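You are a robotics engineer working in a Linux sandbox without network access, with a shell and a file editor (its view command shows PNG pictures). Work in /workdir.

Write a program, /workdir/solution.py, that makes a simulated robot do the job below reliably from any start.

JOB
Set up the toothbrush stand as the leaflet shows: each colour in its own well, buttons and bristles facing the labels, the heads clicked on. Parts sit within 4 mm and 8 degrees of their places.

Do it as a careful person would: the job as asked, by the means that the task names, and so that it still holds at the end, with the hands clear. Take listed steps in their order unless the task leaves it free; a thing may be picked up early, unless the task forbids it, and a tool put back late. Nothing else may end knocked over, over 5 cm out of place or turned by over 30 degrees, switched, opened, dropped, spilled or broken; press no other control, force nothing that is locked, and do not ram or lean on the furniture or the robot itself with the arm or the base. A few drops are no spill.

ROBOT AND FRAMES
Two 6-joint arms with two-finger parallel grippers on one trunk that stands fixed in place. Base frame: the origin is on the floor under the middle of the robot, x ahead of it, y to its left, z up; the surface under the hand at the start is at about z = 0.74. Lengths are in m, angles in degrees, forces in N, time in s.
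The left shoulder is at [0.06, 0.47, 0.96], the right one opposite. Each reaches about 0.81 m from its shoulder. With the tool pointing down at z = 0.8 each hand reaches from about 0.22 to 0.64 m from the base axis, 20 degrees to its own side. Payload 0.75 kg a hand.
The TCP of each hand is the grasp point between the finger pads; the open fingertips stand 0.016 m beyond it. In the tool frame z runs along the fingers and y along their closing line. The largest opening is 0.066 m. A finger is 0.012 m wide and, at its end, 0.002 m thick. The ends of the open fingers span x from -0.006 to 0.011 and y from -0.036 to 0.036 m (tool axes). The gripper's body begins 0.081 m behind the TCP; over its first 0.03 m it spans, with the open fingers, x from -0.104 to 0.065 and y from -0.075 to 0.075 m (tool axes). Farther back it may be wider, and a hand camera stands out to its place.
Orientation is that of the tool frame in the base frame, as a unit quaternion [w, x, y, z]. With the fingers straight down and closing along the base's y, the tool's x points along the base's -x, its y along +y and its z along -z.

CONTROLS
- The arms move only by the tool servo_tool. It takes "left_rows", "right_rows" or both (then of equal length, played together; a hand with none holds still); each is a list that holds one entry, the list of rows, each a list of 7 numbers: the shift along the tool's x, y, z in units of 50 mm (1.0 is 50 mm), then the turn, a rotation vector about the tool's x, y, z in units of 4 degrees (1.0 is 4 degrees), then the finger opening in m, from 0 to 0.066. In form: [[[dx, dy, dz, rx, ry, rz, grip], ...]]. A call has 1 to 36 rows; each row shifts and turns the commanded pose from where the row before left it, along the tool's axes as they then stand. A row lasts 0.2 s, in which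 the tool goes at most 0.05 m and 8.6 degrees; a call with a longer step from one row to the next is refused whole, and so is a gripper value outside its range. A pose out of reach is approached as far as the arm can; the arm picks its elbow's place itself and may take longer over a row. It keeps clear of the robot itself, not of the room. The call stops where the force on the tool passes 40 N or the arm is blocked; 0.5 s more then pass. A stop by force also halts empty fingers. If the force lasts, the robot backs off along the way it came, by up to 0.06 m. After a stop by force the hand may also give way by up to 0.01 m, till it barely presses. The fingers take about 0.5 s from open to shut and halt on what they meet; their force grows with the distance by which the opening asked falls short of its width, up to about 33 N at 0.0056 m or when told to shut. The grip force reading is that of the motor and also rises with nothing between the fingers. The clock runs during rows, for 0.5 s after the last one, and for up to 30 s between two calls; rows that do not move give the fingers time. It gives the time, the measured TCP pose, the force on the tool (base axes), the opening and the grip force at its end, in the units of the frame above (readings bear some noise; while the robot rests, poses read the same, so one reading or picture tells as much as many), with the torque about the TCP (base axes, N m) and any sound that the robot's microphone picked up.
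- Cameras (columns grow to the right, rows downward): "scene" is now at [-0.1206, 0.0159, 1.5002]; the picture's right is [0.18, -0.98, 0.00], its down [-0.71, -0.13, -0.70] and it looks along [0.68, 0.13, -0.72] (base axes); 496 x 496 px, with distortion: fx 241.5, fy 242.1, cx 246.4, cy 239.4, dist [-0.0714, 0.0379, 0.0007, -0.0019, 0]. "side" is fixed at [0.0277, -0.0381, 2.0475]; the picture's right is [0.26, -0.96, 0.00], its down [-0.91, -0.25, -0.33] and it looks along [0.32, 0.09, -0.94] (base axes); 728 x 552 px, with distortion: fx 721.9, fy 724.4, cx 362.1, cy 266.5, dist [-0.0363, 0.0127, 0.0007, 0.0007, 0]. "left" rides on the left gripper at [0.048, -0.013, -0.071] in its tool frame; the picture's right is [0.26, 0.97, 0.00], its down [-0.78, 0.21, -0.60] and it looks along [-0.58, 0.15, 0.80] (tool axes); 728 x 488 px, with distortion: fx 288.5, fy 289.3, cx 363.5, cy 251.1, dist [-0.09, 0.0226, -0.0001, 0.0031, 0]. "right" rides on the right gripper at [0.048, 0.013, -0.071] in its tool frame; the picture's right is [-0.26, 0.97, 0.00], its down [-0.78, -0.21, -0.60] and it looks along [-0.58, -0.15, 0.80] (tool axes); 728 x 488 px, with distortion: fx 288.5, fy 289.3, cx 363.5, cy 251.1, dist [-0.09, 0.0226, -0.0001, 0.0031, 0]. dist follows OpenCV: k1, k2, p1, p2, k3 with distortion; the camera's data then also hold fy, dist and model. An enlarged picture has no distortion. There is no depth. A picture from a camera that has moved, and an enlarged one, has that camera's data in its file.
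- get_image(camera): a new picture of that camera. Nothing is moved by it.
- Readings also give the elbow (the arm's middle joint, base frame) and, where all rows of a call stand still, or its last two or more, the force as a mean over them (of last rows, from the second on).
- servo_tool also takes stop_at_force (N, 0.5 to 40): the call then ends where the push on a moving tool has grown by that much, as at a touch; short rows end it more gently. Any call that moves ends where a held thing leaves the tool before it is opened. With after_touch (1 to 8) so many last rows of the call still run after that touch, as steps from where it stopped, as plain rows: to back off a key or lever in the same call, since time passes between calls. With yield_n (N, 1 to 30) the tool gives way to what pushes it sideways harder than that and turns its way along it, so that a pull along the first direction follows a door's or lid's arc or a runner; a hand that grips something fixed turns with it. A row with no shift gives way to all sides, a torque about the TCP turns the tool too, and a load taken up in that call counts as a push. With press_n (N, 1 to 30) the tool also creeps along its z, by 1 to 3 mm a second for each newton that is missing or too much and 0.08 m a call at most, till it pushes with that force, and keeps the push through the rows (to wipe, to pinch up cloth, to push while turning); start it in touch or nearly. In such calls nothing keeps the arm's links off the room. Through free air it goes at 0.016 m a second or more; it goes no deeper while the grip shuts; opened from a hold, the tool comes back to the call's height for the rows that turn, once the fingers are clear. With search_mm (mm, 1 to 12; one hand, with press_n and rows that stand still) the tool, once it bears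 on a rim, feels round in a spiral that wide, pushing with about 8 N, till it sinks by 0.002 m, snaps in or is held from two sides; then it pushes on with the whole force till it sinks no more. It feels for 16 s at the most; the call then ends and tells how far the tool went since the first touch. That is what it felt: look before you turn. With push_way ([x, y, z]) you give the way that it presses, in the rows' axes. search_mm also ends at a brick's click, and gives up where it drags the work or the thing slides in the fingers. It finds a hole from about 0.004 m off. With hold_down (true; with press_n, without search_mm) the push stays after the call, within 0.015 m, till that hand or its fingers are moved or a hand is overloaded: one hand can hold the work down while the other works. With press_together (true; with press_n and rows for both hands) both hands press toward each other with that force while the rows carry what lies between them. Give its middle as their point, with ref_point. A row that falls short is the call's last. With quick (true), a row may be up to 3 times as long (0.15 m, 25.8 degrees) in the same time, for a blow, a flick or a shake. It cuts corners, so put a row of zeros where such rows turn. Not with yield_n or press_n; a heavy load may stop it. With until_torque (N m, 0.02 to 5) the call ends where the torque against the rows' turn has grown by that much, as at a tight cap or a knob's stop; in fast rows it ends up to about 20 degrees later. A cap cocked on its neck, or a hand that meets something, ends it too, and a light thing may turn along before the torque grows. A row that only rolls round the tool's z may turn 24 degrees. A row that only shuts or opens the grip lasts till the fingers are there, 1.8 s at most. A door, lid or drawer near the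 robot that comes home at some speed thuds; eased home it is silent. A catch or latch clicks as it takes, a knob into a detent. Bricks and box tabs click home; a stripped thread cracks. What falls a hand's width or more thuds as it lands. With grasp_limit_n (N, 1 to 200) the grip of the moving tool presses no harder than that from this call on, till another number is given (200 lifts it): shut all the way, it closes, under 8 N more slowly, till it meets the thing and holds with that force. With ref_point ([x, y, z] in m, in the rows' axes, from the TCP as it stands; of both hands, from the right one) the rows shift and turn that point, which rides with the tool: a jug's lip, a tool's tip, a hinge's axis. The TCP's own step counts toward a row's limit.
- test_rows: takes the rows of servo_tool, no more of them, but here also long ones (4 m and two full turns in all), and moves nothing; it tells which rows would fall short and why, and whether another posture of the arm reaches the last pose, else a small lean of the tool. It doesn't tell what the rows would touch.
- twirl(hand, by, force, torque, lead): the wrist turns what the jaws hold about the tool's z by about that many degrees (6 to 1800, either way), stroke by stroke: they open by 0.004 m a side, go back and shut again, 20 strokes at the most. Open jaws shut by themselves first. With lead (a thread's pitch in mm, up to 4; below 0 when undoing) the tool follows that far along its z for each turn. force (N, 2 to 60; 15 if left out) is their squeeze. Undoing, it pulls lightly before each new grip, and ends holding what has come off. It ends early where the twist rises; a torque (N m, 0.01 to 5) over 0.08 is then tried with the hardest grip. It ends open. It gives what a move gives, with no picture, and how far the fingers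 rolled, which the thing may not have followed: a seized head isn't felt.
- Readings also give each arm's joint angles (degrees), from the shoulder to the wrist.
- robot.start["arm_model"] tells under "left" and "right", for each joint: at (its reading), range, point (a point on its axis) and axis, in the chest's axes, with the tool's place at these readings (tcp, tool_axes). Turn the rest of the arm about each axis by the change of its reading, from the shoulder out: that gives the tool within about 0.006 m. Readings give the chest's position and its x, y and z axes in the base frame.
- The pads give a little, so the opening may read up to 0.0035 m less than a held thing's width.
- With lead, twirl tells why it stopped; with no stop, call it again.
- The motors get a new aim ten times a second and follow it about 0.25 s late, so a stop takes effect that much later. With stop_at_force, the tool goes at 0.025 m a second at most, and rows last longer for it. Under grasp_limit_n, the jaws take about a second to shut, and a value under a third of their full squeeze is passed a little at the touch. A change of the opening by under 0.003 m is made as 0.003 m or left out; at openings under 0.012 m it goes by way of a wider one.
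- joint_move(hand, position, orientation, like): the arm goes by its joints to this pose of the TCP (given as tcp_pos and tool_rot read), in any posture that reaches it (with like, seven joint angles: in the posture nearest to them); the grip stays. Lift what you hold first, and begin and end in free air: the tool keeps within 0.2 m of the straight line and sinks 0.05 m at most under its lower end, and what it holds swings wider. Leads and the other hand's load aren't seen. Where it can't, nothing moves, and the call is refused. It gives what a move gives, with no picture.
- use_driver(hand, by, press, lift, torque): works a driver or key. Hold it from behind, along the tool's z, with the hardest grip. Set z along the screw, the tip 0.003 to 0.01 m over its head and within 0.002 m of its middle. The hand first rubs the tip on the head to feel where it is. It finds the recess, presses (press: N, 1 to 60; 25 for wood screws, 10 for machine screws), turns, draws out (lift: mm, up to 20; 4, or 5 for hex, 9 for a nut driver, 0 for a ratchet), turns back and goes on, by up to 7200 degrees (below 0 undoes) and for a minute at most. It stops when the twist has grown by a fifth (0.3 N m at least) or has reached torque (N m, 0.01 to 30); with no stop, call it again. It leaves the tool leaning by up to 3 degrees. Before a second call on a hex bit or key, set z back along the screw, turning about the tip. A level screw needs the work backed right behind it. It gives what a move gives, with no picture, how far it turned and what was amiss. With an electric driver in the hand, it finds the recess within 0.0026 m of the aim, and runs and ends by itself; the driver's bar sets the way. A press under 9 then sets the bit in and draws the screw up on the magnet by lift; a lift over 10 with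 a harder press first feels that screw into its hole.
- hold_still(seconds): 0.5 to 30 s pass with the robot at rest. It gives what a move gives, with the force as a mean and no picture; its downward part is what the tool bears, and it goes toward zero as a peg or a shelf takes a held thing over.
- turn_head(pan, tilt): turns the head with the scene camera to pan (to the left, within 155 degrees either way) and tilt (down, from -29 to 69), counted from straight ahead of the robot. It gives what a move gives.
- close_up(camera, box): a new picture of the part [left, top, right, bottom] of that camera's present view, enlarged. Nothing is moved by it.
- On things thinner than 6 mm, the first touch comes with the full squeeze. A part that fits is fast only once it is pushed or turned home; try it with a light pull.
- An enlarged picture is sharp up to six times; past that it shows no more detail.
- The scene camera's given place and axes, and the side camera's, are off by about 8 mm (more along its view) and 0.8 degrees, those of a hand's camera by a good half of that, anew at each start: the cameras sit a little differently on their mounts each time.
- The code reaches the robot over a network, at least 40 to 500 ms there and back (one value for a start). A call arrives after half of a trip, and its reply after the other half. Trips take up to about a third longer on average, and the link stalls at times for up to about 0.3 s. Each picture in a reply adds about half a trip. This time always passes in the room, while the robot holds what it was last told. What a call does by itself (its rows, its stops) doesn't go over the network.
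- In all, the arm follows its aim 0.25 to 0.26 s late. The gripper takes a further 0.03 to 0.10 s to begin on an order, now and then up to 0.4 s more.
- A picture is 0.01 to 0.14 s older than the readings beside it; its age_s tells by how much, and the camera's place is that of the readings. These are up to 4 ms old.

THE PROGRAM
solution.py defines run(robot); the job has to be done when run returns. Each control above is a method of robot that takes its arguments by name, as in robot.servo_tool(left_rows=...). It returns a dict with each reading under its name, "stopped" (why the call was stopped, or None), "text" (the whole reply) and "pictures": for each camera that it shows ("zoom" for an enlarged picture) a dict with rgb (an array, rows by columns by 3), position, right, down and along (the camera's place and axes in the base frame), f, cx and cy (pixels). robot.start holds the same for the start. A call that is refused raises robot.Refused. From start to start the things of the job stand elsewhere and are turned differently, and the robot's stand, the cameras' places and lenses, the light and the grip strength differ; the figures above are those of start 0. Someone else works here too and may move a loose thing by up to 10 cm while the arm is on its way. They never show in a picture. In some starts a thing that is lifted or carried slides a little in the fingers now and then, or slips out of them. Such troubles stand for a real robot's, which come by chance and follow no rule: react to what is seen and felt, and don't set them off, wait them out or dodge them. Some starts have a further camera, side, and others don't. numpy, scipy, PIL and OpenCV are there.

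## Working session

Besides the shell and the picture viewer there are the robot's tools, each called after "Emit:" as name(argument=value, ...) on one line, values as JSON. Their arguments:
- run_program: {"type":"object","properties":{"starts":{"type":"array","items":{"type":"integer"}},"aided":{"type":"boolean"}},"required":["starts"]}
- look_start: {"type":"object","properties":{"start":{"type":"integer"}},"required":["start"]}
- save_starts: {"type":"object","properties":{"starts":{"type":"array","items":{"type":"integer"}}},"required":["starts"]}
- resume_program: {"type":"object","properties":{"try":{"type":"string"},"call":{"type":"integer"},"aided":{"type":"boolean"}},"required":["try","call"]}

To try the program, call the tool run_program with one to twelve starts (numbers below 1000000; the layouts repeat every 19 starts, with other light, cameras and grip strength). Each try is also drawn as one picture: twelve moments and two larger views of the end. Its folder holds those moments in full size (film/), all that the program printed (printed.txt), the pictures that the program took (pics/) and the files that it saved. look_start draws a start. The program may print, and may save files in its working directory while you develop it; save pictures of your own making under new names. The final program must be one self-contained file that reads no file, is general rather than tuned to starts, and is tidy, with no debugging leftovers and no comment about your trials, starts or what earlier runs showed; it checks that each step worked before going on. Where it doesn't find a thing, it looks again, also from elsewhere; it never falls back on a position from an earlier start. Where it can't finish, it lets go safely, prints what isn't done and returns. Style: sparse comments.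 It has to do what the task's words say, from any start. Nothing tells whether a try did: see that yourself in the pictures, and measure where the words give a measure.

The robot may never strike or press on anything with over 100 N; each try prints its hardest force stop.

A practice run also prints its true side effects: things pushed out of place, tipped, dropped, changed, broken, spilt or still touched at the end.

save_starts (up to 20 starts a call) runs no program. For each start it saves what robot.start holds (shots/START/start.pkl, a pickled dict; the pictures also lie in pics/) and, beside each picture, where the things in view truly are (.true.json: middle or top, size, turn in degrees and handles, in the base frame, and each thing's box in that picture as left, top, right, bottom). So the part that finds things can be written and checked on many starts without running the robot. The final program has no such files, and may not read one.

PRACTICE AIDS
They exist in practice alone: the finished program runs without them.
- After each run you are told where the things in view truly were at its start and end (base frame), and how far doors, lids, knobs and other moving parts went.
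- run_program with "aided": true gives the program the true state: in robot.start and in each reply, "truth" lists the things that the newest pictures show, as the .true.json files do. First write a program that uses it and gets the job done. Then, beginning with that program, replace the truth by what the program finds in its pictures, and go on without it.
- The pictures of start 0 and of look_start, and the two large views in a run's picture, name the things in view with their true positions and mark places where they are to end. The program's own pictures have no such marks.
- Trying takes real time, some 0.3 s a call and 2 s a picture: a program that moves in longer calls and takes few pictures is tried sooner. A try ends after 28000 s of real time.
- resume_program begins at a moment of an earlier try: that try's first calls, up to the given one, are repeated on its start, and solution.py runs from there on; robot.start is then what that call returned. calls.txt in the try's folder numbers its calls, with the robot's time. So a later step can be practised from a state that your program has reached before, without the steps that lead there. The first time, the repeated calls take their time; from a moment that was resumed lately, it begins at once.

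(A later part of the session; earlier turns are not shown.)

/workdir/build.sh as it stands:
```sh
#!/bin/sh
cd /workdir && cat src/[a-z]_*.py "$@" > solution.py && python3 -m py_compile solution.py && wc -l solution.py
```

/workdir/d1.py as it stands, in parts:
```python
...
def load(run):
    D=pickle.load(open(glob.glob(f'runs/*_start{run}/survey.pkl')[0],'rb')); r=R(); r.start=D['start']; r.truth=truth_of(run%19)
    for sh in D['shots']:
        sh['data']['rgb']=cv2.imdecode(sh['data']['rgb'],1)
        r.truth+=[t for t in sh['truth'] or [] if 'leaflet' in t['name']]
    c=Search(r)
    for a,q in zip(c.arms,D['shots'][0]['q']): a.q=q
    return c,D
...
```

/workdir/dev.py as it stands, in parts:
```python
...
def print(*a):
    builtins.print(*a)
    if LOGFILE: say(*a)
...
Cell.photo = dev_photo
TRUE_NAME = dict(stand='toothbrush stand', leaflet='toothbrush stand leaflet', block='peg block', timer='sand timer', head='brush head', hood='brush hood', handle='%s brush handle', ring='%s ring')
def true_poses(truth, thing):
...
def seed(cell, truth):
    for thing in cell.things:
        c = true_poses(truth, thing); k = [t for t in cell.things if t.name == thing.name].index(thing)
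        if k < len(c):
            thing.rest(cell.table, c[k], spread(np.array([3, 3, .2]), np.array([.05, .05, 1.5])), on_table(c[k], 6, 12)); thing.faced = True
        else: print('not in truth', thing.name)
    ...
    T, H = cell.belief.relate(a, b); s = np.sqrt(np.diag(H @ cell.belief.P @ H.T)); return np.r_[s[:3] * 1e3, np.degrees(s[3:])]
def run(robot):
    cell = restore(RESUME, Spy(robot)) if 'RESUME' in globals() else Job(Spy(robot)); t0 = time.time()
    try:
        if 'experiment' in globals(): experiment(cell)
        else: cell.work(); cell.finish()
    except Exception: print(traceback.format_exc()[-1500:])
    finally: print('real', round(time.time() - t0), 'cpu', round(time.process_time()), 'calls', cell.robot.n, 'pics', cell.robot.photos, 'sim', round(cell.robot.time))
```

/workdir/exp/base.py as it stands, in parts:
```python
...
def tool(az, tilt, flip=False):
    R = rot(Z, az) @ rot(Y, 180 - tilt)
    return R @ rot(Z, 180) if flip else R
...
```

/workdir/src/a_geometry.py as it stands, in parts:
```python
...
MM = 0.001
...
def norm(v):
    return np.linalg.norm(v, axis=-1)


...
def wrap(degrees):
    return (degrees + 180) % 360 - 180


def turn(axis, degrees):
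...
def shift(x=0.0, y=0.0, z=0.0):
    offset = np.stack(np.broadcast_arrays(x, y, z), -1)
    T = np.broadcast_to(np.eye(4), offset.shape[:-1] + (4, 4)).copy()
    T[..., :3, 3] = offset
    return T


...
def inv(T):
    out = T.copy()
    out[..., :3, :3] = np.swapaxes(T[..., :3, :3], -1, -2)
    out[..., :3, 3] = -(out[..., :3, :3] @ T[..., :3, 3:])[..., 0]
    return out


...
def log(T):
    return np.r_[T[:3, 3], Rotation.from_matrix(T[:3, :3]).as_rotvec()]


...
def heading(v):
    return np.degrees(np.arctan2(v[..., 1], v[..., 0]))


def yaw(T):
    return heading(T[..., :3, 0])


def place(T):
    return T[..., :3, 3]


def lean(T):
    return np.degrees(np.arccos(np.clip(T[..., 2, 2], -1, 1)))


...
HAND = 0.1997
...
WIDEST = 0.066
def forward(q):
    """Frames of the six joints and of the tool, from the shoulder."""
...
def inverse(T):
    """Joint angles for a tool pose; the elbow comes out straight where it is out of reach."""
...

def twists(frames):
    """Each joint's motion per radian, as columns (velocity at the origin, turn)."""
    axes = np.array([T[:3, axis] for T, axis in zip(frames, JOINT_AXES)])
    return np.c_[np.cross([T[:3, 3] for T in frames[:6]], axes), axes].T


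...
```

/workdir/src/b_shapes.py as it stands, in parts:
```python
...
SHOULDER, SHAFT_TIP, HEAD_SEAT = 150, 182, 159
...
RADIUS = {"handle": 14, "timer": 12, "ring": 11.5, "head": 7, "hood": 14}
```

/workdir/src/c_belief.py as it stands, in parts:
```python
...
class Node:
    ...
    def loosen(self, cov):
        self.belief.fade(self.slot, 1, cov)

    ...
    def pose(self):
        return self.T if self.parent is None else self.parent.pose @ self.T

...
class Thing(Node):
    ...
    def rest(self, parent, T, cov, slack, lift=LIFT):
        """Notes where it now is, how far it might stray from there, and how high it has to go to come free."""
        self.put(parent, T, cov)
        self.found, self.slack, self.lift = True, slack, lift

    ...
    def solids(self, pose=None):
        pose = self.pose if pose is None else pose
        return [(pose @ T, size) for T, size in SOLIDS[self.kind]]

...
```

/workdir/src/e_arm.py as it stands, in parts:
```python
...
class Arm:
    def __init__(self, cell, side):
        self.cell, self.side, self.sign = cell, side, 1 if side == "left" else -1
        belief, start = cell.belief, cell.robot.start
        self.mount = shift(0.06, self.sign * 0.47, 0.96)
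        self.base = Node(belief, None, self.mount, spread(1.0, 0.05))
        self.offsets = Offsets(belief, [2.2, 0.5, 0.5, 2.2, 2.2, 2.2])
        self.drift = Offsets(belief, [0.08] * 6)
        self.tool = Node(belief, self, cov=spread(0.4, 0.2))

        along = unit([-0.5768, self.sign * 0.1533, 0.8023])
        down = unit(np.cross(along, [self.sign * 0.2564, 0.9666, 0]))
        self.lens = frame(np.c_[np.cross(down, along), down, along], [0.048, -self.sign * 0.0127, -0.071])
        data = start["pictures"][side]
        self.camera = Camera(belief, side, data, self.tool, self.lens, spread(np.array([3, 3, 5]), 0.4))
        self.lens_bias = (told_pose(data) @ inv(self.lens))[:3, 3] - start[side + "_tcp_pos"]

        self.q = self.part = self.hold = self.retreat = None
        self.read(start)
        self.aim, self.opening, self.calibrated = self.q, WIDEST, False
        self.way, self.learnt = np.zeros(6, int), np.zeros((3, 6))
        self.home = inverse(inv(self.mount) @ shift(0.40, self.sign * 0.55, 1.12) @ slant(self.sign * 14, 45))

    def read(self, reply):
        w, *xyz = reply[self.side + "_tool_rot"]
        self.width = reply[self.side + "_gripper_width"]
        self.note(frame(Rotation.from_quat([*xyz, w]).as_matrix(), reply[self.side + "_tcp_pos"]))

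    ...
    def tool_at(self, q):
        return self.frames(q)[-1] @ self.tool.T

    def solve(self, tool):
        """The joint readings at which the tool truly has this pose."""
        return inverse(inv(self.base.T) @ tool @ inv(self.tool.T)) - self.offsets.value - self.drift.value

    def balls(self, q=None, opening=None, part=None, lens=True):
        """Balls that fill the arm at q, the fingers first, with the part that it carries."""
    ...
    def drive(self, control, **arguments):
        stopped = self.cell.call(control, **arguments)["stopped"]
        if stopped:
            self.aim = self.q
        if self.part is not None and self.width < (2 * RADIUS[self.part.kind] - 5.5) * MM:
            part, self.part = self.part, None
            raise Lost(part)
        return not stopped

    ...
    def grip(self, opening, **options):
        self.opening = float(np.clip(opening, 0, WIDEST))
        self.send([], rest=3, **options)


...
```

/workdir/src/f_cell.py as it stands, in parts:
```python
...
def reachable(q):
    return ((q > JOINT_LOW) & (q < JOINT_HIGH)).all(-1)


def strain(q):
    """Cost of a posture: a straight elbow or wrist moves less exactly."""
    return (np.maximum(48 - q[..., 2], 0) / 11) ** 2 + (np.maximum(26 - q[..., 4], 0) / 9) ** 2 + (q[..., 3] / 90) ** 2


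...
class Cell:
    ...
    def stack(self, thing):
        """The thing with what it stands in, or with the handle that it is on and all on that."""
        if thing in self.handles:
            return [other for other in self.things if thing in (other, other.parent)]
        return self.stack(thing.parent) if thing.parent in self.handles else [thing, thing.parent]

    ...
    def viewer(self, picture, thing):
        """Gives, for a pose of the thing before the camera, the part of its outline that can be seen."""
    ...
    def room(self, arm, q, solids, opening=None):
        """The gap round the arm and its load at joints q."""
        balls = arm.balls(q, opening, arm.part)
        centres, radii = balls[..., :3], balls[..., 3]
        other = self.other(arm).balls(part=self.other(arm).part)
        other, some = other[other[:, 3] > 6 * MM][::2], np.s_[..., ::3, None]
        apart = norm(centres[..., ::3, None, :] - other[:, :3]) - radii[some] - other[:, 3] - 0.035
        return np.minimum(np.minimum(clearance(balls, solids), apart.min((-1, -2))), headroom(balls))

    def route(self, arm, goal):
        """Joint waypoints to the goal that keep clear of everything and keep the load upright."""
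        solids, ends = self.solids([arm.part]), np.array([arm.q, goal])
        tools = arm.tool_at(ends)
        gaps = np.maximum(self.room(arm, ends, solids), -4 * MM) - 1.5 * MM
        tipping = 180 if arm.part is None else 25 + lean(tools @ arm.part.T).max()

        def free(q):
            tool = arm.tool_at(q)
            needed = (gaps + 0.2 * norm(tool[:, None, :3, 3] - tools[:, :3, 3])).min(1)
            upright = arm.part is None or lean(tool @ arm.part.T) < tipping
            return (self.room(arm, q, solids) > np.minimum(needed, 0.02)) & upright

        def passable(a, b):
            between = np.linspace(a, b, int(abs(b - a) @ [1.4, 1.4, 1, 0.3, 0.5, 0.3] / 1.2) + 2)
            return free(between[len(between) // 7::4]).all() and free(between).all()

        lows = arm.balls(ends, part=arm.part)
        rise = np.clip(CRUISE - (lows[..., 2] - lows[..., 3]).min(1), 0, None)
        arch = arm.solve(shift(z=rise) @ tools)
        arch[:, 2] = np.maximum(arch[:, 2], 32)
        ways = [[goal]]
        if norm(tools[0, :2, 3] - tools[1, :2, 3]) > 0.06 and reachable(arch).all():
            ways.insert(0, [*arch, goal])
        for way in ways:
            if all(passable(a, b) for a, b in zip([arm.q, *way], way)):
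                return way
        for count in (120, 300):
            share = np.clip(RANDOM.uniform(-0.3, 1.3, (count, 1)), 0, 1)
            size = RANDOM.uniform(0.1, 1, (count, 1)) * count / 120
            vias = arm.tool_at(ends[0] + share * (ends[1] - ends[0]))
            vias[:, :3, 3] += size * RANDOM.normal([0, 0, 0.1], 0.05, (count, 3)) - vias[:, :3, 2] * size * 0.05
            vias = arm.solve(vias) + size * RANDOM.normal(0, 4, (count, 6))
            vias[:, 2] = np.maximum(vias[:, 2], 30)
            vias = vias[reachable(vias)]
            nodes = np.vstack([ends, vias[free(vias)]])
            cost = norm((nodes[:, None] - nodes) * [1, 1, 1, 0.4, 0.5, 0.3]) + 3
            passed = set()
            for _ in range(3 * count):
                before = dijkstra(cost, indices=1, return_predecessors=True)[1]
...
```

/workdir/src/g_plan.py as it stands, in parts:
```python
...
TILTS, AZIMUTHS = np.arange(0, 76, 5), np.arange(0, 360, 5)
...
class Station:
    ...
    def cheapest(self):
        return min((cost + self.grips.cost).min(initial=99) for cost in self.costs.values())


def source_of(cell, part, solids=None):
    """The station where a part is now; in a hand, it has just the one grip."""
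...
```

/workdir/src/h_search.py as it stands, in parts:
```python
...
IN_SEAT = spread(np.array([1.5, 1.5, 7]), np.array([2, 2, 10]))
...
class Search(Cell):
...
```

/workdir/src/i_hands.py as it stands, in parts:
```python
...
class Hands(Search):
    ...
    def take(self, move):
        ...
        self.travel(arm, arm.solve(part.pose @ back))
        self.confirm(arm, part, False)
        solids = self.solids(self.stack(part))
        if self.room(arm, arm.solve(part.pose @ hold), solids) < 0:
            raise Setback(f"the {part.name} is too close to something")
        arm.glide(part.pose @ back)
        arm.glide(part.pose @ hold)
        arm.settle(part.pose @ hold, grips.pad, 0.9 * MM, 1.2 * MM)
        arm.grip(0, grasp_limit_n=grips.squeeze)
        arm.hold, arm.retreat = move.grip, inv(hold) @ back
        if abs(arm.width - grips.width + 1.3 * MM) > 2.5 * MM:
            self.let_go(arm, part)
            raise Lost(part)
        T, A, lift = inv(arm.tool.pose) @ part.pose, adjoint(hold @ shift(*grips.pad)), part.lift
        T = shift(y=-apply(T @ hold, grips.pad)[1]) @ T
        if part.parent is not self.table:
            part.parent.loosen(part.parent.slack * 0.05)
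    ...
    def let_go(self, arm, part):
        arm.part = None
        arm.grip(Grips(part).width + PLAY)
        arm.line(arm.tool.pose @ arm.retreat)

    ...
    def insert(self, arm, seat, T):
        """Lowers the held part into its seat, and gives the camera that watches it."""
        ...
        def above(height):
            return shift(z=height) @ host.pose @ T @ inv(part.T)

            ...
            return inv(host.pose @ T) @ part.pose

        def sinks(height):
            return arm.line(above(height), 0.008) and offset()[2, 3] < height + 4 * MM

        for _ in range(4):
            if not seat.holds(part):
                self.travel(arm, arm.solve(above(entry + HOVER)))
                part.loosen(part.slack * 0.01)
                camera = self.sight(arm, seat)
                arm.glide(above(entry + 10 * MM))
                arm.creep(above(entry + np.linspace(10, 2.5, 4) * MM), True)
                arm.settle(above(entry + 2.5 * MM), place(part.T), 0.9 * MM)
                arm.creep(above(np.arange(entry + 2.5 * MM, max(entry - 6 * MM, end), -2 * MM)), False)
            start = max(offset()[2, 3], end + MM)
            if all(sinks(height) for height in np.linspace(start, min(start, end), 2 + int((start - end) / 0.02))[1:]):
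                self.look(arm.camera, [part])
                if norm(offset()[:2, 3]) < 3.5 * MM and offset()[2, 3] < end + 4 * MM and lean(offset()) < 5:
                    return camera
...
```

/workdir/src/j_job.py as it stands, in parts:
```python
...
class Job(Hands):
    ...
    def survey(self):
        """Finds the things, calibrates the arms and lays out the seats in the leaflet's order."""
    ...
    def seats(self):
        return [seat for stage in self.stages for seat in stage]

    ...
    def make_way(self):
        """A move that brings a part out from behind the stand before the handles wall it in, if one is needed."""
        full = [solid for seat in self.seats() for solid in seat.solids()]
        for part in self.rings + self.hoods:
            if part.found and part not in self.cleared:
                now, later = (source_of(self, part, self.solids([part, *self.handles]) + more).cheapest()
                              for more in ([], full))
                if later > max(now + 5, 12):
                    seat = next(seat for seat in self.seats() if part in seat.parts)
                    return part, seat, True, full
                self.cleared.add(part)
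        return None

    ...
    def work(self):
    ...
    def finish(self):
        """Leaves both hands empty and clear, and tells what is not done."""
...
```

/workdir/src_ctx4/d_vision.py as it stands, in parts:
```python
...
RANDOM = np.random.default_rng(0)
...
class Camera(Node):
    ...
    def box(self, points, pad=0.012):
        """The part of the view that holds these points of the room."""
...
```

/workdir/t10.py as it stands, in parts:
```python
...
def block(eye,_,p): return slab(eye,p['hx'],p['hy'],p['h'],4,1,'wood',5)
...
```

```bash
cd /workdir
cat > off.py <<'E'
# offline cell from a saved start with true poses
import pickle,json,glob,time,sys
OFFLINE=True
exec(''.join(open(f).read() for f in sorted(glob.glob('/workdir/src/[a-z]_*.py'))))
_d=open('/workdir/dev.py').read(); exec(_d[_d.index('TRUE_NAME ='):_d.index('def run(robot)')])
np.set_printoptions(precision=2,suppress=True,linewidth=200)
class R:
    class Refused(Exception): pass
def truth_of(s):
    T={}
    for f in glob.glob(f'/workdir/shots/{s}/pics/*.true.json'):
        for t in json.load(open(f))['things']: T[(t['name'],tuple(t['centre']))]=t
    return list(T.values())
def offline(s,cls=None):
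    r=R(); r.start=pickle.load(open(f'/workdir/shots/{s}/start.pkl','rb')); r.truth=truth_of(s); c=(cls or Cell)(r); seed(c,r.truth)
    for a in c.arms: a.q=a.home
    return c
E
cat > dry.py <<'E'
exec(open('off.py').read())
import traceback
N=dict(calls=0,pics=0); OUT=[]; GAP=[]
def send(self,aims,rest=1,**o):
    N['calls']+=1
    if len(aims):
        c=self.cell; qs=np.array(aims)
        if not getattr(c,'close',0): GAP.append(c.room(self,qs,c.solids([self.part])).min())
        self.q=self.aim=aims[-1]
    if self.opening>0: self.width=self.opening
    elif 'grasp_limit_n' in o: self.width=2*RADIUS[self.cell.errand[0].kind]*MM-.001
    return True
Arm.send=send; Arm.jump=lambda s,aim:send(s,[aim]); Arm.lead=lambda s,q:0*q; Arm.learn=lambda s,q:None
def push(s,*a): s.q=s.solve(shift(z=-.014*(not s.cell.clicked))@s.tool.pose); s.cell.clicked=True; return True
Arm.push=push
_line=Arm.line
def line_(s,*a,**k):
    s.cell.close=1; r=_line(s,*a,**k); s.cell.close=0; return r
Arm.line=line_
_creep=Arm.creep
def creep_(s,*a,**k):
    s.cell.close=1; _creep(s,*a,**k); s.cell.close=0
Arm.creep=creep_
def photo(s,cam,pts):
    N['pics']+=1; b=cam.box(pts); k=cam.size[0]/(b[2]-b[0]); p=object.__new__(Picture); p.camera=cam; p.f=cam.lens[0,0]*k; p.centre=(cam.lens[:2,2]-b[:2])*k; p.size=cam.size.astype(int); return p
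Cell.photo=photo
def measure(s,p,t):
    n=len(s.viewer(p,t)(inv(p.camera.pose)@t.pose))
    if n<14 and t is (s.errand or [0])[0]: OUT.append(f'({p.camera.name} blind)')
    return True if n>=14 else None
Cell.measure=measure
Search.front=lambda s,p,t:(0,15,0); Search.patrol=Search.calibrate=Search.comb=lambda *a:None
_put=Hands.put
def put(s,m):
    _put(s,m); OUT.append(f"{m.part.kind[:4]} {m.arm.side[0]} t{TILTS[m.grip[0]]} c{m.cost:.0f}"+(f' via{m.T[:2,3]}' if m.seat.host is s.table else ''))
Hands.put=put
_peer=Cell.peer
def peer(s,*a,**k):
    c=_peer(s,*a,**k)
    if c is s.camera: OUT.append('(no vantage)')
    return c
Cell.peer=peer
for s in map(int,sys.argv[1:]):
    c=offline(s,Job); t0=time.time(); N.update(calls=0,pics=0); OUT.clear(); GAP.clear(); c.labels=np.eye(3)
    if not c.leaflet.known: c.leaflet.rest(c.table,shift(.78,.1,.74)@turn(2,-90),0,0)
    for h in c.heads: h.rest(c.block,inv(c.block.pose)@h.pose,0,IN_SEAT)
    for h in c.handles: h.faced=False
    for k,t in enumerate(c.rings):
        if not t.known: t.rest(c.table,shift(.3+.04*k,.6,.74),0,IN_SEAT)
    try: c.work(); c.finish()
    except Exception: print(traceback.format_exc()[-1200:])
    print(s,'|'.join(OUT),N,'gap',round(min(GAP)*1e3,1),'cpu',round(time.time()-t0),flush=True)
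E
export OMP_NUM_THREADS=1; timeout 550 python3 dry.py 0 5
```

```text
Done.
0 time r t25 c0|hand l t20 c0|hand l t20 c0|hand l t20 c0|ring l t15 c0|ring l t15 c0|ring l t15 c0|head l t30 c0|head r t40 c1|head r t30 c1|hood r t35 c0|hood l t35 c0|hood r t70 c5 {'calls': 402, 'pics': 92} gap 10.8 cpu 26
not in truth leaflet
Setback: no way for the left arm
Setback: no way for the left arm
Setback: no way for the left arm
Setback: no way for the right arm
Setback: the hood cannot be gripped
Setback: the hood cannot be gripped
Setback: the hood cannot be gripped
Setback: the hood cannot be gripped
Setback: the hood cannot be gripped
Setback: the hood cannot be gripped
Setback: the hood cannot be gripped
Setback: the hood cannot be gripped
Setback: the hood cannot be gripped
Setback: the hood cannot be gripped
Setback: the hood cannot be gripped
Setback: the hood cannot be gripped
Setback: the hood cannot be gripped
Setback: the hood cannot be gripped
Setback: the hood cannot be gripped
Setback: the hood cannot be gripped
Setback: the hood cannot be gripped
Setback: the hood cannot be gripped
Setback: the hood cannot be gripped
Setback: the hood cannot be gripped
Setback: the hood cannot be gripped
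Setback: the hood cannot be gripped
Setback: the hood cannot be gripped
Setback: the hood cannot be gripped
Setback: the hood cannot be gripped
Setback: the hood cannot be gripped
Not done: hood on the green handle
5 time l t25 c0|hand l t15 c0|hand l t15 c0|hand l t15 c0|ring l t15 c0|ring l t15 c0|ring l t15 c0|head l t55 c8 via[0.31 0.46]|head l t35 c0|head l t40 c6 via[0.31 0.1 ]|head l t30 c0|head r t40 c5 via[ 0.31 -0.14]|head l t30 c0|hood l t50 c2|hood r t30 c5 via[ 0.47 -0.02]|hood l t35 c0 {'calls': 474, 'pics': 114} gap 10.8 cpu 122
```

```bash
cd /workdir && cat > d4.py <<'E'
src=open('dry.py').read(); exec(src[:src.index('for s in map(int')])
s=int(sys.argv[1]); c=offline(s,Job); c.labels=np.eye(3)
if not c.leaflet.known: c.leaflet.rest(c.table,shift(.78,.1,.74)@turn(2,-90),0,0)
for h in c.heads: h.rest(c.block,inv(c.block.pose)@h.pose,0,IN_SEAT)
c.survey()
for t in c.things: print(t.name,t.pose[:2,3],round(yaw(t.pose)))
full=[x for seat in c.seats() for x in seat.solids()]
print([x[0][:3,3] for x in full[::6]])
for part in c.hoods: print([source_of(c,part,c.solids([part,*c.handles])+more).cheapest() for more in ([],full)])
E
python3 d4.py 5
```

```text
not in truth leaflet
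leaflet [0.78 0.1 ] -90
stand [0.47 0.19] 161
block [ 0.58 -0.01] -95
pink handle [0.52 0.39] -71
blue handle [0.49 0.47] -79
green handle [0.52 0.3 ] -81
timer [0.51 0.08] 93
head [0.58 0.03] -95
head [ 0.58 -0.01] -95
head [ 0.58 -0.06] -95
pink ring [0.41 0.36] -16
blue ring [0.28 0.29] 108
green ring [0.57 0.43] -56
hood [ 0.46 -0.15] 21
hood [0.66 0.09] -13
hood [ 0.57 -0.16] -44
[array([0.39, 0.21, 0.79]), array([0.49, 0.18, 0.92]), array([0.52, 0.3 , 0.89]), array([0.48, 0.46, 0.96]), array([0.52, 0.3 , 0.94])]
[np.float64(0.12946969398773311), np.float64(0.12946969398773311)]
[np.float64(0.025556088142725357), np.float64(2.672234047128617)]
[np.float64(0.02443278293251342), np.float64(0.02443278293251342)]
```

```bash
cd /workdir && cat > ed.py <<'E'
def sub(path, old, new, count=1):
    path='/workdir/'+path; s=open(path).read(); assert old in s, (path, old[:60]); open(path,'w').write(s.replace(old,new,count))
E
python3 - <<'E'
from ed import sub
sub('src/j_job.py','''        full = [solid for seat in self.seats() for solid in seat.solids()]
''','''        full = [solid for seat in self.stages[1]
                for solid in seat.solids() + self.hoods[0].solids(seat.pose @ shift(z=SHOULDER * MM))]
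''')
sub('dry.py','for s in map(int','''_route=Cell.route
def route(s,arm,goal):
    try: return _route(s,arm,goal)
    except Setback:
        import inspect
        print('NOWAY',len(OUT),[f.function for f in inspect.stack()[1:5]],arm.side,arm.part and arm.part.name,arm.q.round(),goal.round(),'room',s.room(arm,np.array([arm.q,goal]),s.solids([arm.part]))*1e3,place(arm.tool_at(np.array([arm.q,goal])))); raise
Cell.route=route
for s in map(int''')
E
export OMP_NUM_THREADS=1; (timeout 560 python3 dry.py 5 1 2 3 4 6 7 8 9 > /tmp/a.txt &  timeout 560 python3 dry.py 10 11 12 13 14 15 16 17 18 > /tmp/b.txt; wait); cat /tmp/a.txt /tmp/b.txt | grep -v -e Done -e "not in truth" | uniq | cut -c1-420
```

```text
NOWAY 8 ['travel', 'insert', 'put', 'put'] left head [-50.  60.  58.  69.  38. -94.] [-15.  46.  53. -55.  88.  99.] room [12.9 12.9] [[0.58 0.03 0.8 ]
 [0.54 0.17 0.96]]
Setback: no way for the left arm
NOWAY 12 ['travel', 'insert', 'put', 'put'] right head [ 48.  61.  49. -41.  51.  74.] [  48.   59.   57.   18.  100. -155.] room [12.9 12.9] [[ 0.57 -0.06  0.8 ]
 [ 0.31 -0.1   0.78]]
Setback: no way for the right arm
NOWAY 13 ['travel', 'withdraw', 'advance', 'work'] right None [ 57.  63.  47. -15. 107. 157.] [-13. -29. 117.  -1.  47.   2.] room [16.6 32. ] [[ 0.35 -0.11  0.79]
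 [ 0.4  -0.55  1.12]]
5 time l t25 c0|hood l t40 c5 via[ 0.27 -0.18]|hand l t15 c0|hand l t15 c0|hand l t15 c0|ring l t15 c0|ring l t15 c0|ring l t15 c0|head l t55 c8 via[0.31 0.46]|head l t35 c0|head l t40 c6 via[0.47 0.42]|head l t30 c0|head r t40 c6 via[ 0.35 -0.14]|head l t35 c0|hood l t35 c0|hood l t50 c2|hood r t30 c5 via[ 0.47 -0.02]|hood l t35 c0 {'calls': 530, 'pics': 128} gap 10.8 cpu 69
1 time l t25 c0|hand l t20 c0|hand l t15 c0|hand l t15 c0|ring l t15 c0|ring l t0 c0|ring l t15 c0|head l t25 c1|head l t35 c0|head r t35 c1|hood l t30 c0|hood r t60 c3|hood r t35 c5 via[ 0.27 -0.18]|hood l t35 c0 {'calls': 431, 'pics': 101} gap 10.1 cpu 35
NOWAY 4 ['travel', 'insert', 'put', 'put'] left green handle [-35.  53.  45.  45.  75. -86.] [-18.  46.  55. -41.  99. 115.] room [20.8 10.8] [[0.64 0.23 0.91]
 [0.49 0.19 0.93]]
Setback: no way for the left arm
2 time r t20 c5 via[ 0.35 -0.06]|time l t25 c0|hand l t30 c1|hand l t20 c0|hand l t45 c6 via[0.27 0.46]|hand l t20 c0|ring l t20 c0|ring l t15 c0|ring l t15 c0|head r t25 c6 via[ 0.35 -0.14]|head l t35 c0|head r t30 c6 via[ 0.35 -0.14]|head l t30 c0|head r t30 c5 via[ 0.35 -0.14]|head l t35 c0|hood l t35 c0|hood l t30 c0|hood r t30 c5 via[ 0.35 -0.14]|hood l t35 c0 {'calls': 556, 'pics': 134} gap 10.7 cpu 51
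NOWAY 0 ['travel', 'insert', 'put', 'put'] left timer [-60.  42.  70.  -7.  92. 165.] [ -44.   32.   86.    7.   86. -166.] room [21.4 11.4] [[0.26 0.07 0.85]
 [0.36 0.21 0.86]]
Setback: no way for the left arm
NOWAY 11 ['travel', 'withdraw', 'advance', 'work'] left None [ -49.   46.   50.   29.  120. -138.] [ 13. -29. 117.   1.  47.  -2.] room [16.86 32.  ] [[0.41 0.19 0.95]
 [0.4  0.55 1.12]]
3 time l t25 c0|hand l t15 c0|hand l t15 c0|hand l t15 c0|ring l t15 c0|ring l t15 c0|ring l t15 c0|head l t30 c1|head l t25 c3|head l t35 c6 via[0.27 0.38]|head l t45 c0|hood l t30 c0|hood l t30 c0|hood r t25 c5 via[ 0.47 -0.02]|hood l t35 c0 {'calls': 453, 'pics': 106} gap -0.1 cpu 42
NOWAY 12 ['travel', 'insert', 'put', 'put'] left hood [ -52.   46.   66.    7.   98. -168.] [-28.  32.  45. -19.  79.  39.] room [20.8 13. ] [[0.35 0.14 0.84]
 [0.55 0.14 1.07]]
Setback: no way for the left arm
4 time r t25 c0|hand l t20 c0|hand l t20 c0|hand l t15 c0|ring l t15 c0|ring l t20 c0|ring l t25 c0|head l t30 c0|head l t40 c2|head r t45 c1|hood l t30 c0|hood r t35 c5 via[0.35 0.14]|hood l t30 c4|hood r t50 c1 {'calls': 427, 'pics': 99} gap 10.8 cpu 26
6 time l t25 c0|hand l t20 c0|hand l t20 c0|hand l t15 c0|ring l t15 c0|ring l t15 c0|ring l t15 c0|head l t20 c1|head l t30 c1|head l t30 c0|hood l t30 c0|hood l t25 c0|hood r t60 c2 {'calls': 404, 'pics': 93} gap 5.3 cpu 22
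NOWAY 11 ['travel', 'insert', 'put', 'put'] left head [ -54.   54.   63.   12.   96. -161.] [-22.  23.  83. -14.  41.  24.] room [22.9 12.9] [[0.35 0.14 0.79]
 [0.58 0.23 0.97]]
Setback: no way for the left arm
NOWAY 11 ['travel', 'insert', 'put', 'put'] left head [ -54.   54.   63.   12.   96. -161.] [-22.  44.  86. -10.  84. 167.] room [22.9 12.9] [[0.35 0.14 0.79]
 [0.39 0.3  0.78]]
Setback: no way for the left arm
NOWAY 11 ['travel', 'insert', 'put', 'put'] left head [ -54.   54.   63.   12.   96. -161.] [  4.  44.  86.  -9.  84. 167.] room [22.9 12.9] [[0.35 0.14 0.79]
 [0.43 0.46 0.78]]
Setback: no way for the left arm
NOWAY 11 ['travel', 'insert', 'put', 'put'] left head [ -54.   54.   63.   12.   96. -161.] [-44.  46.  83. -11.  85. 165.] room [22.9 12.9] [[0.35 0.14 0.79]
 [0.31 0.18 0.78]]
Setback: no way for the left arm
NOWAY 11 ['travel', 'insert', 'put', 'put'] left head [ -54.   54.   63.   12.   96. -161.] [ -8.  52.  69. -10.  92. 165.] room [22.9 12.9] [[0.35 0.14 0.79]
 [0.47 0.38 0.78]]
Setback: no way for the left arm
NOWAY 11 ['travel', 'insert', 'put', 'put'] left head [ -54.   54.   63.   12.   96. -161.] [-56.  53.  67.  -9.  94. 166.] room [22.9 12.9] [[0.35 0.14 0.79]
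 [0.27 0.1  0.78]]
Setback: no way for the left arm
NOWAY 11 ['travel', 'insert', 'put', 'put'] left head [ -54.   54.   63.   12.   96. -161.] [  4.  58.  58. -12.  98. 161.] room [22.9 12.9] [[0.35 0.14 0.79]
 [0.51 0.46 0.78]]
Setback: no way for the left arm
NOWAY 12 ['travel', 'insert', 'put', 'put'] left head [ -50.   41.   89.   29.   74. -140.] [-15.  35.  62. -34.  71.  77.] room [22.9 12.9] [[0.39 0.22 0.79]
 [0.58 0.23 0.97]]
Setback: no way for the left arm
NOWAY 13 ['travel', 'insert', 'put', 'put'] left head [ -4.  33. 119. -22.  75. 166.] [-36.  23.  90.  55.  40. -79.] room [22.9 12.9] [[0.27 0.38 0.79]
 [0.57 0.22 0.97]]
Setback: no way for the left arm
NOWAY 13 ['travel', 'insert', 'put', 'put'] left head [ -4.  33. 119. -22.  75. 166.] [-36.  23.  90.  55.  40. -79.] room [22.9 12.9] [[0.27 0.38 0.79]
 [0.57 0.22 0.97]]
Setback: no way for the left arm
7 time l t30 c0|hand l t25 c0|hand l t20 c0|hand l t15 c0|ring l t15 c0|ring l t20 c0|ring l t25 c1|head l t40 c3|head r t35 c6 via[0.31 0.14]|head l t30 c0|head r t35 c5 via[0.35 0.14]|head l t35 c6 via[0.39 0.22]|head l t35 c6 via[0.27 0.38]|head l t50 c9 via[0.39 0.38]|head l t15 c4|hood l t40 c0|hood l t35 c0|hood l t25 c1 {'calls': 525, 'pics': 126} gap 10.8 cpu 82
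NOWAY 1 ['travel', 'insert', 'put', 'put'] left pink handle [ -39.   55.   49.   59.   91. -107.] [-32.  57.  42. -56.  45.  71.] room [20.8 10.8] [[ 0.59  0.26  0.91]
 [ 0.6  -0.    0.93]]
Setback: no way for the left arm
NOWAY 2 ['travel', 'insert', 'put', 'put'] left pink handle [ -1.  27.  96. -13. 106. 166.] [-46.  53.  44.  27.  38. -36.] room [20.8 10.8] [[ 0.35  0.42  0.91]
 [ 0.6  -0.    0.93]]
Setback: no way for the left arm
NOWAY 2 ['travel', 'insert', 'put', 'put'] left pink handle [ -1.  27.  96. -13. 106. 166.] [ -73.   46.   64.   30.  111. -142.] room [20.8 10.8] [[0.35 0.42 0.91]
 [0.27 0.1  0.9 ]]
Setback: no way for the left arm
NOWAY 9 ['travel', 'insert', 'put', 'put'] right head [  17.   59.   56.   38.   91. -128.] [ 50.  49.  43. -27.  51.  39.] room [12.9 12.9] [[ 0.49 -0.21  0.8 ]
 [ 0.55  0.02  0.97]]
Setback: no way for the right arm
NOWAY 10 ['travel', 'insert', 'put', 'put'] right head [ 34.  50.  77. -12.  97. 167.] [ 39.  48.  44.  25.  49. -37.] room [22.9 12.9] [[ 0.39 -0.3   0.79]
 [ 0.55  0.01  0.97]]
Setback: no way for the right arm
NOWAY 10 ['travel', 'insert', 'put', 'put'] right head [ 34.  50.  77. -12.  97. 167.] [ 58.  58.  61.  49.  30. -69.] room [22.9 12.9] [[ 0.39 -0.3   0.79]
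 [ 0.35  0.14  0.78]]
Setback: no way for the right arm
NOWAY 10 ['travel', 'insert', 'put', 'put'] right head [ 34.  50.  77. -12.  97. 167.] [ 39.  48.  44.  25.  49. -37.] room [22.9 12.9] [[ 0.39 -0.3   0.79]
 [ 0.55  0.01  0.97]]
Setback: no way for the right arm
8 time r t30 c0|hand l t60 c8 via[0.35 0.42]|hand l t50 c7 via[ 0.27 -0.22]|hand r t45 c1|hand l t35 c0|hand l t20 c0|ring r t45 c2|ring l t35 c1|ring l t25 c0|head r t45 c5 via[ 0.39 -0.3 ]|head r t45 c7 via[0.35 0.14]|head r t50 c3|head r t30 c6 via[0.31 0.14]|head l t40 c0|head r t40 c1|hood r t60 c2|hood l t45 c1|hood l t35 c0 {'calls': 533, 'pics': 126} gap 10.8 cpu 96
NOWAY 16 ['travel', 'withdraw', 'advance', 'work'] right None [ 60.  36.  57. -37.  34.  43.] [-13. -29. 117.  -1.  47.   2.] room [-7.86 32.  ] [[ 0.46  0.09  1.05]
 [ 0.4  -0.55  1.12]]
9 time l t25 c0|hood l t40 c5 via[ 0.27 -0.18]|hand l t20 c0|hand l t15 c0|hand l t15 c0|ring l t25 c0|ring l t15 c0|ring l t15 c0|head r t30 c6 via[0.27 0.14]|head l t30 c0|head r t25 c6 via[0.27 0.14]|head l t30 c0|head r t25 c6 via[0.27 0.14]|head l t35 c0|hood l t35 c0|hood l t25 c0|hood l t30 c0 {'calls': 499, 'pics': 118} gap -0.6 cpu 32
10 time r t40 c0|hand l t20 c0|hand l t15 c0|hand l t20 c0|ring l t15 c0|ring l t15 c0|ring l t15 c0|head l t30 c0|head l t30 c1|head l t50 c2|hood l t35 c0|hood l t35 c0|hood l t45 c0 {'calls': 406, 'pics': 94} gap 10.8 cpu 21
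11 time l t25 c0|hand l t20 c0|hand l t20 c0|hand l t15 c0|ring l t15 c0|ring l t10 c0|ring l t15 c0|head l t30 c0|head r t50 c2|head r t35 c1|hood l t35 c0|hood l t30 c0|hood r t60 c3 {'calls': 402, 'pics': 92} gap 10.0 cpu 26
NOWAY 8 ['travel', 'insert', 'put', 'put'] left head [-56.  54.  60.   2.  31.  -4.] [ -26.   51.   72.   19.   88. -152.] room [12.9 12.9] [[ 0.44 -0.08  0.8 ]
 [ 0.47  0.34  0.78]]
Setback: no way for the left arm
12 time l t25 c0|hand l t20 c0|hand l t15 c0|hand l t15 c0|ring l t15 c0|ring l t15 c0|ring l t15 c0|head l t55 c3|head l t35 c5 via[0.51 0.46]|head l t30 c0|head r t40 c5|hood l t35 c0|hood l t50 c1|hood r t50 c1 {'calls': 429, 'pics': 100} gap 4.6 cpu 44
13 time l t30 c0|hand l t20 c0|hand l t15 c0|hand l t20 c0|ring l t15 c0|ring l t15 c0|ring l t20 c0|head l t25 c0|head l t25 c0|head l t30 c1|hood l t35 c0|hood l t35 c0|hood r t30 c5 via[0.31 0.14]|hood l t35 c0 {'calls': 425, 'pics': 98} gap 10.7 cpu 28
14 time r t30 c0|hand l t15 c0|hand l t15 c0|hand l t15 c0|ring l t15 c0|ring r t40 c1|ring l t15 c0|head l t30 c6 via[0.47 0.46]|head l t35 c0|head r t40 c3|head r t40 c0|hood l t30 c0|hood l t25 c0|hood l t30 c0 {'calls': 425, 'pics': 98} gap 10.8 cpu 47
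15 time r t45 c1|hand l t20 c0|hand l t25 c0|hand l t20 c0|ring l t15 c0|ring l t30 c0|ring l t10 c0|head l t25 c1|head l t30 c1|head l t20 c3|hood l t30 c0|hood l t55 c3|hood r t30 c5 via[0.51 0.02]|hood l t35 c0 {'calls': 429, 'pics': 100} gap 9.4 cpu 24
NOWAY 3 ['travel', 'insert', 'put', 'put'] left green handle [ -46.   42.   62.   10.  110. -162.] [-49.  55.  34. -16.  59.  28.] room [20.8 10.8] [[ 0.38  0.19  0.91]
 [ 0.47 -0.08  0.93]]
Setback: no way for the left arm
NOWAY 8 ['travel', 'insert', 'put', 'put'] left blue ring [-16.  48.  86. -13.  95. 167.] [-54.  54.  35.   1.  41.  -1.] room [25.   15.41] [[ 0.37  0.34  0.78]
 [ 0.5  -0.12  0.96]]
Setback: no way for the left arm
16 time l t25 c0|hand l t20 c5 via[0.27 0.1 ]|hand r t20 c0|hand l t35 c5 via[0.27 0.1 ]|hand r t20 c0|hand l t50 c3|ring l t15 c5 via[0.31 0.1 ]|ring r t15 c0|ring l t50 c7 via[0.27 0.1 ]|ring r t15 c0|ring l t40 c1|head r t20 c2|head r t35 c2|head r t20 c3|hood r t35 c0|hood r t50 c1|hood l t50 c1 {'calls': 506, 'pics': 118} gap 9.4 cpu 43
17 time l t25 c0|hand l t15 c0|hand l t20 c0|hand l t15 c0|ring l t15 c0|ring l t15 c0|ring l t15 c0|head l t30 c0|head l t25 c1|head l t30 c1|hood l t25 c0|hood l t25 c0|hood l t40 c0 {'calls': 406, 'pics': 94} gap 2.1 cpu 19
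18 time r t25 c0|hand l t20 c0|hand l t20 c0|hand l t15 c0|ring l t15 c0|ring l t15 c0|ring l t15 c0|head l t55 c4|head r t35 c1|head r t30 c1|hood l t30 c0|hood l t30 c0|hood l t25 c0 {'calls': 402, 'pics': 92} gap 10.8 cpu 27
```

```bash
cd /workdir && python3 - <<'E'
from ed import sub
sub('src/a_geometry.py','''def twists(frames):''','''def blend(a, b, share):
    """Postures between two, in which the tool swings round the vertical rather than tumbling."""
    q = a + share[:, None] * (b - a)
    tools = forward(np.array([a, b]))[-1]
    azimuth = heading(tools[:, :3, 1]) - 90
    swing, level = wrap(azimuth - [a[0], b[0]]), turn(2, -azimuth) @ tools
    T = turn(2, q[:, 0] + swing[0] + share * (swing[1] - swing[0])) @ level[0]
    T[:, :3, :3] = T[:, :3, :3] @ Rotation.from_rotvec(share[:, None] * log(inv(level[0]) @ level[1])[3:]).as_matrix()
    T[:, :3, 3] = place(forward(q)[3]) + HAND * T[:, :3, 2]
    return inverse(T)


def twists(frames):''')
sub('src/f_cell.py','''        tipping = 180 if arm.part is None else 25 + lean(tools @ arm.part.T).max()
''','''        tipping = 180 if arm.part is None else (25 if arm.part in self.handles else 45) + lean(tools @ arm.part.T).max()
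''')
sub('src/f_cell.py','''        arch[:, 2] = np.maximum(arch[:, 2], 32)
        ways = [[goal]]
        if norm(tools[0, :2, 3] - tools[1, :2, 3]) > 0.06 and reachable(arch).all():
            ways.insert(0, [*arch, goal])
        for way in ways:
            if all(passable(a, b) for a, b in zip([arm.q, *way], way)):
                return way
        for count in (120, 300):
''','''        arch[:, 2] = np.maximum(arch[:, 2], 32)
        ways = [[goal]]
        if norm(tools[0, :2, 3] - tools[1, :2, 3]) > 0.06 or abs(goal - arm.q).max() > 40:
            swung = blend(*arch, np.linspace(0, 1, 2 + int(abs(arch[1] - arch[0]).max() / 20)))
            ways = [[*way, goal] for way in (swung, arch) if reachable(way).all()] + ways
        for way in ways:
            if all(passable(a, b) for a, b in zip([arm.q, *way], way)):
                return way
        for count in (120, 300, 300):
''')
sub('src/f_cell.py','''            share = np.clip(RANDOM.uniform(-0.3, 1.3, (count, 1)), 0, 1)
            size = RANDOM.uniform(0.1, 1, (count, 1)) * count / 120
            vias = arm.tool_at(ends[0] + share * (ends[1] - ends[0]))
''','''            size = RANDOM.uniform(0.1, 1, (count, 1)) * count / 120
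            vias = arm.tool_at(blend(*ends, np.clip(RANDOM.uniform(-0.3, 1.3, count), 0, 1)))
''')
sub('src/f_cell.py','''        other = self.other(arm).balls(part=self.other(arm).part)
''','''        other = self.other(arm)
        other = other.balls(np.array([other.q, *other.claims]), part=other.part).reshape(-1, 4)
''')
sub('src/e_arm.py','self.aim, self.opening, self.calibrated = self.q, WIDEST, False','self.aim, self.opening, self.calibrated, self.claims = self.q, WIDEST, False, []')
sub('src/i_hands.py','''                part.loosen(part.slack * 0.01)
''','''                part.loosen(part.slack * 0.01)
                arm.claims = arm.solve(np.array([above(0), above(0) @ arm.retreat]))
''')
sub('src/i_hands.py','''        arm.part = None
        arm.grip(Grips''','''        arm.part, arm.claims = None, []
        arm.grip(Grips''')
sub('src/e_arm.py','part, self.part = self.part, None','part, self.part, self.claims = self.part, None, []')
E
export OMP_NUM_THREADS=1; (timeout 560 python3 dry.py 5 2 3 4  7   > /tmp/a.txt &  timeout 560 python3 dry.py 8 9 12 16 17 6 > /tmp/b.txt; wait); cat /tmp/a.txt /tmp/b.txt | grep -v -e Done -e "not in truth" | uniq | cut -c1-420
```

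```text
5 time l t25 c0|hood l t40 c5 via[ 0.27 -0.18]|hand l t15 c0|hand l t15 c0|hand l t15 c0|ring l t15 c0|ring l t15 c0|ring l t15 c0|head l t55 c3|head l t40 c6 via[0.47 0.42]|head l t30 c0|head r t40 c6 via[ 0.31 -0.1 ]|head l t30 c0|hood l t35 c0|hood l t50 c2|hood r t30 c5 via[ 0.47 -0.02]|hood l t35 c0 {'calls': 504, 'pics': 121} gap 10.8 cpu 46
2 time r t20 c5 via[ 0.35 -0.06]|time l t25 c0|hand l t30 c1|hand l t20 c0|hand l t45 c2|ring l t20 c0|ring l t15 c0|ring l t15 c0|head r t25 c6 via[ 0.35 -0.14]|head l t35 c0|head r t30 c6 via[ 0.35 -0.14]|head l t30 c0|head r t30 c5 via[ 0.35 -0.14]|head l t35 c0|hood l t35 c0|hood l t30 c0|hood r t30 c5 via[ 0.35 -0.14]|hood l t35 c0 {'calls': 527, 'pics': 127} gap 10.7 cpu 49
NOWAY 11 ['travel', 'withdraw', 'advance', 'work'] left None [ -49.   46.   50.   29.  120. -138.] [ 13. -29. 117.   1.  47.  -2.] room [16.86 32.  ] [[0.41 0.19 0.95]
 [0.4  0.55 1.12]]
3 time l t25 c0|hand l t15 c0|hand l t15 c0|hand l t15 c0|ring l t15 c0|ring l t15 c0|ring l t15 c0|head l t30 c1|head l t25 c3|head l t35 c6 via[0.27 0.38]|head l t45 c0|hood l t30 c0|hood l t30 c0|hood r t25 c5 via[ 0.47 -0.02]|hood l t35 c0 {'calls': 453, 'pics': 106} gap 10.3 cpu 58
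4 time r t25 c0|hand l t20 c0|hand l t20 c0|hand l t15 c0|ring l t15 c0|ring l t20 c0|ring l t25 c0|head l t30 c0|head l t40 c2|head r t45 c1|hood l t30 c0|hood r t35 c5 via[0.35 0.14]|hood l t30 c0|hood r t50 c1 {'calls': 427, 'pics': 99} gap 10.8 cpu 29
7 time l t30 c0|hand l t25 c0|hand l t20 c0|hand l t15 c0|ring l t15 c0|ring l t20 c0|ring l t25 c1|head l t40 c3|head r t35 c6 via[0.31 0.14]|head l t30 c0|head r t35 c5 via[0.35 0.14]|head l t35 c0|hood l t40 c0|hood l t35 c0|hood l t30 c0 {'calls': 450, 'pics': 105} gap 10.8 cpu 27
8 time r t30 c0|hand l t60 c3|hand l t35 c0|hand l t20 c0|ring r t45 c2|ring l t35 c0|ring l t25 c0|head r t45 c5|head r t45 c3|head r t35 c4|hood r t60 c2|hood l t45 c1|hood l t35 c0 {'calls': 400, 'pics': 91} gap 10.8 cpu 22
9 time l t25 c0|hood l t40 c5 via[ 0.27 -0.18]|hand l t20 c0|hand l t15 c0|hand l t15 c0|ring l t25 c0|ring l t15 c0|ring l t15 c0|head r t30 c6 via[0.27 0.14]|head l t30 c0|head r t25 c6 via[0.27 0.14]|head l t30 c0|head r t25 c6 via[0.27 0.14]|head l t35 c0|hood l t35 c0|hood l t25 c0|hood l t30 c0 {'calls': 498, 'pics': 118} gap 10.7 cpu 31
12 time l t25 c0|hand l t20 c0|hand l t15 c0|hand l t15 c0|ring l t15 c0|ring l t15 c0|ring l t15 c0|head l t55 c3|head l t35 c5 via[0.47 0.34]|head l t30 c0|head r t40 c5|hood l t35 c0|hood l t50 c1|hood r t50 c1 {'calls': 429, 'pics': 100} gap 4.6 cpu 43
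16 time l t25 c0|hand l t20 c5 via[0.27 0.1 ]|hand r t20 c0|hand l t35 c2|hand l t50 c2|ring l t15 c5 via[0.31 0.1 ]|ring r t15 c0|ring l t50 c3|ring l t40 c1|head r t40 c3|head r t25 c1|head r t20 c3|hood r t35 c0|hood r t50 c1|hood l t50 c1 {'calls': 454, 'pics': 105} gap 9.4 cpu 33
17 time l t25 c0|hand l t15 c0|hand l t20 c0|hand l t15 c0|ring l t15 c0|ring l t15 c0|ring l t15 c0|head l t30 c0|head l t25 c1|head l t30 c1|hood l t25 c0|hood l t25 c0|hood l t40 c0 {'calls': 406, 'pics': 94} gap 10.7 cpu 24
6 time l t25 c0|hand l t20 c0|hand l t20 c0|hand l t15 c0|ring l t15 c0|ring l t15 c0|ring l t15 c0|head l t20 c1|head l t30 c1|head l t30 c0|hood l t30 c0|hood l t25 c0|hood r t60 c2 {'calls': 404, 'pics': 93} gap 9.4 cpu 23
```

```bash
cd /workdir && python3 - <<'E'
from ed import sub
sub('src/f_cell.py','''    """Cost of a posture: a straight elbow or wrist moves less exactly."""
    return (np.maximum(48 - q[..., 2], 0) / 11) ** 2 + (np.maximum(26 - q[..., 4], 0) / 9) ** 2 + (q[..., 3] / 90) ** 2
''','''    """Cost of a posture: a straight elbow or wrist moves less exactly, and a joint near its end has no play."""
    _, _, elbow, roll, wrist, twist = np.moveaxis(q, -1, 0)
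    excess = [(48 - elbow) / 11, (26 - wrist) / 9, (wrist - 105) / 12, (abs(twist) - 150) / 15, abs(roll) / 90]
    return (np.maximum(excess, 0) ** 2).sum(0)
''')
E
./build.sh dev.py
```

```text
2070 solution.py
```

Emit:
run_program(starts=[0], aided=true)

```text
start 0: the program ran to its end; ended at 1445 s after 817 calls; force stops 3, the hardest at 40 N; side effects: none; picture: runs/025_start0/film.png
truly, at the start (base frame, m): toothbrush stand middle [0.361, 0.069, 0.753], turned -67.0 degrees; pink brush handle middle [0.576, 0.253, 0.831], turned -60.0 degrees; pink ring middle [0.482, 0.138, 0.744], turned -134.0 degrees; brush hood middle [0.602, -0.142, 0.785], turned -1.0 degrees; blue brush handle middle [0.357, 0.442, 0.831], turned -138.0 degrees; blue ring middle [0.511, 0.052, 0.744], turned 4.0 degrees; brush hood middle [0.443, -0.1, 0.785], turned -41.0 degrees; green brush handle middle [0.364, 0.325, 0.831], turned -55.0 degrees; green ring middle [0.508, 0.189, 0.744], turned -84.0 degrees; brush hood middle [0.513, -0.231, 0.785], turned -9.0 degrees; sand timer middle [0.486, -0.011, 0.781], turned 127.0 degrees; brush head middle [0.308, -0.129, 0.786], turned -68.0 degrees; brush head middle [0.325, -0.171, 0.786], turned -68.0 degrees; brush head middle [0.341, -0.213, 0.786], turned -68.0 degrees; peg block middle [0.326, -0.171, 0.75], turned -68.0 degrees; toothbrush stand leaflet middle [0.744, 0.161, 0.873], turned -93.0 degrees
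truly, at the end (base frame, m): toothbrush stand middle [0.361, 0.069, 0.753], turned -67.0 degrees; pink brush handle middle [0.335, 0.142, 0.837], turned -66.0 degrees; pink ring middle [0.334, 0.143, 0.9], turned -146.0 degrees; brush hood middle [0.375, 0.048, 0.941], turned 31.0 degrees; blue brush handle middle [0.355, 0.095, 0.837], turned -67.0 degrees; blue ring middle [0.355, 0.094, 0.9], turned -77.0 degrees; brush hood middle [0.355, 0.095, 0.941], turned -50.0 degrees; green brush handle middle [0.375, 0.046, 0.837], turned -66.0 degrees; green ring middle [0.375, 0.047, 0.9], turned -105.0 degrees; brush hood middle [0.334, 0.143, 0.941], turned 118.0 degrees; sand timer middle [0.396, -0.001, 0.791], turned 128.0 degrees; brush head middle [0.374, 0.046, 0.941], turned -66.0 degrees; brush head middle [0.354, 0.094, 0.941], turned -66.0 degrees; brush head middle [0.334, 0.142, 0.941], turned -67.0 degrees
Setback: the blue ring is not where it was
  LOSE blue ring call 281 pic 65
  STOP 299 stopped in row 13 (right hand): the force on the tool passed its limit at 40 N (the readings are from after the stop); the commanded pose is now the m
Setback: the right arm was stopped on its way
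  STOP 301 stopped in row 6 (right hand): the force on the tool passed its limit at 40 N (the readings are from after the stop); the commanded pose is now the me
Setback: the right arm was stopped on its way
  STOP 303 stopped in row 3 (right hand): the force on the tool passed its limit at 40 N (the readings are from after the stop); the commanded pose is now the me
Setback: the right arm was stopped on its way
Not done: head on the pink handle
real 1355 cpu 105 calls 817 pics 165 sim 1445
```

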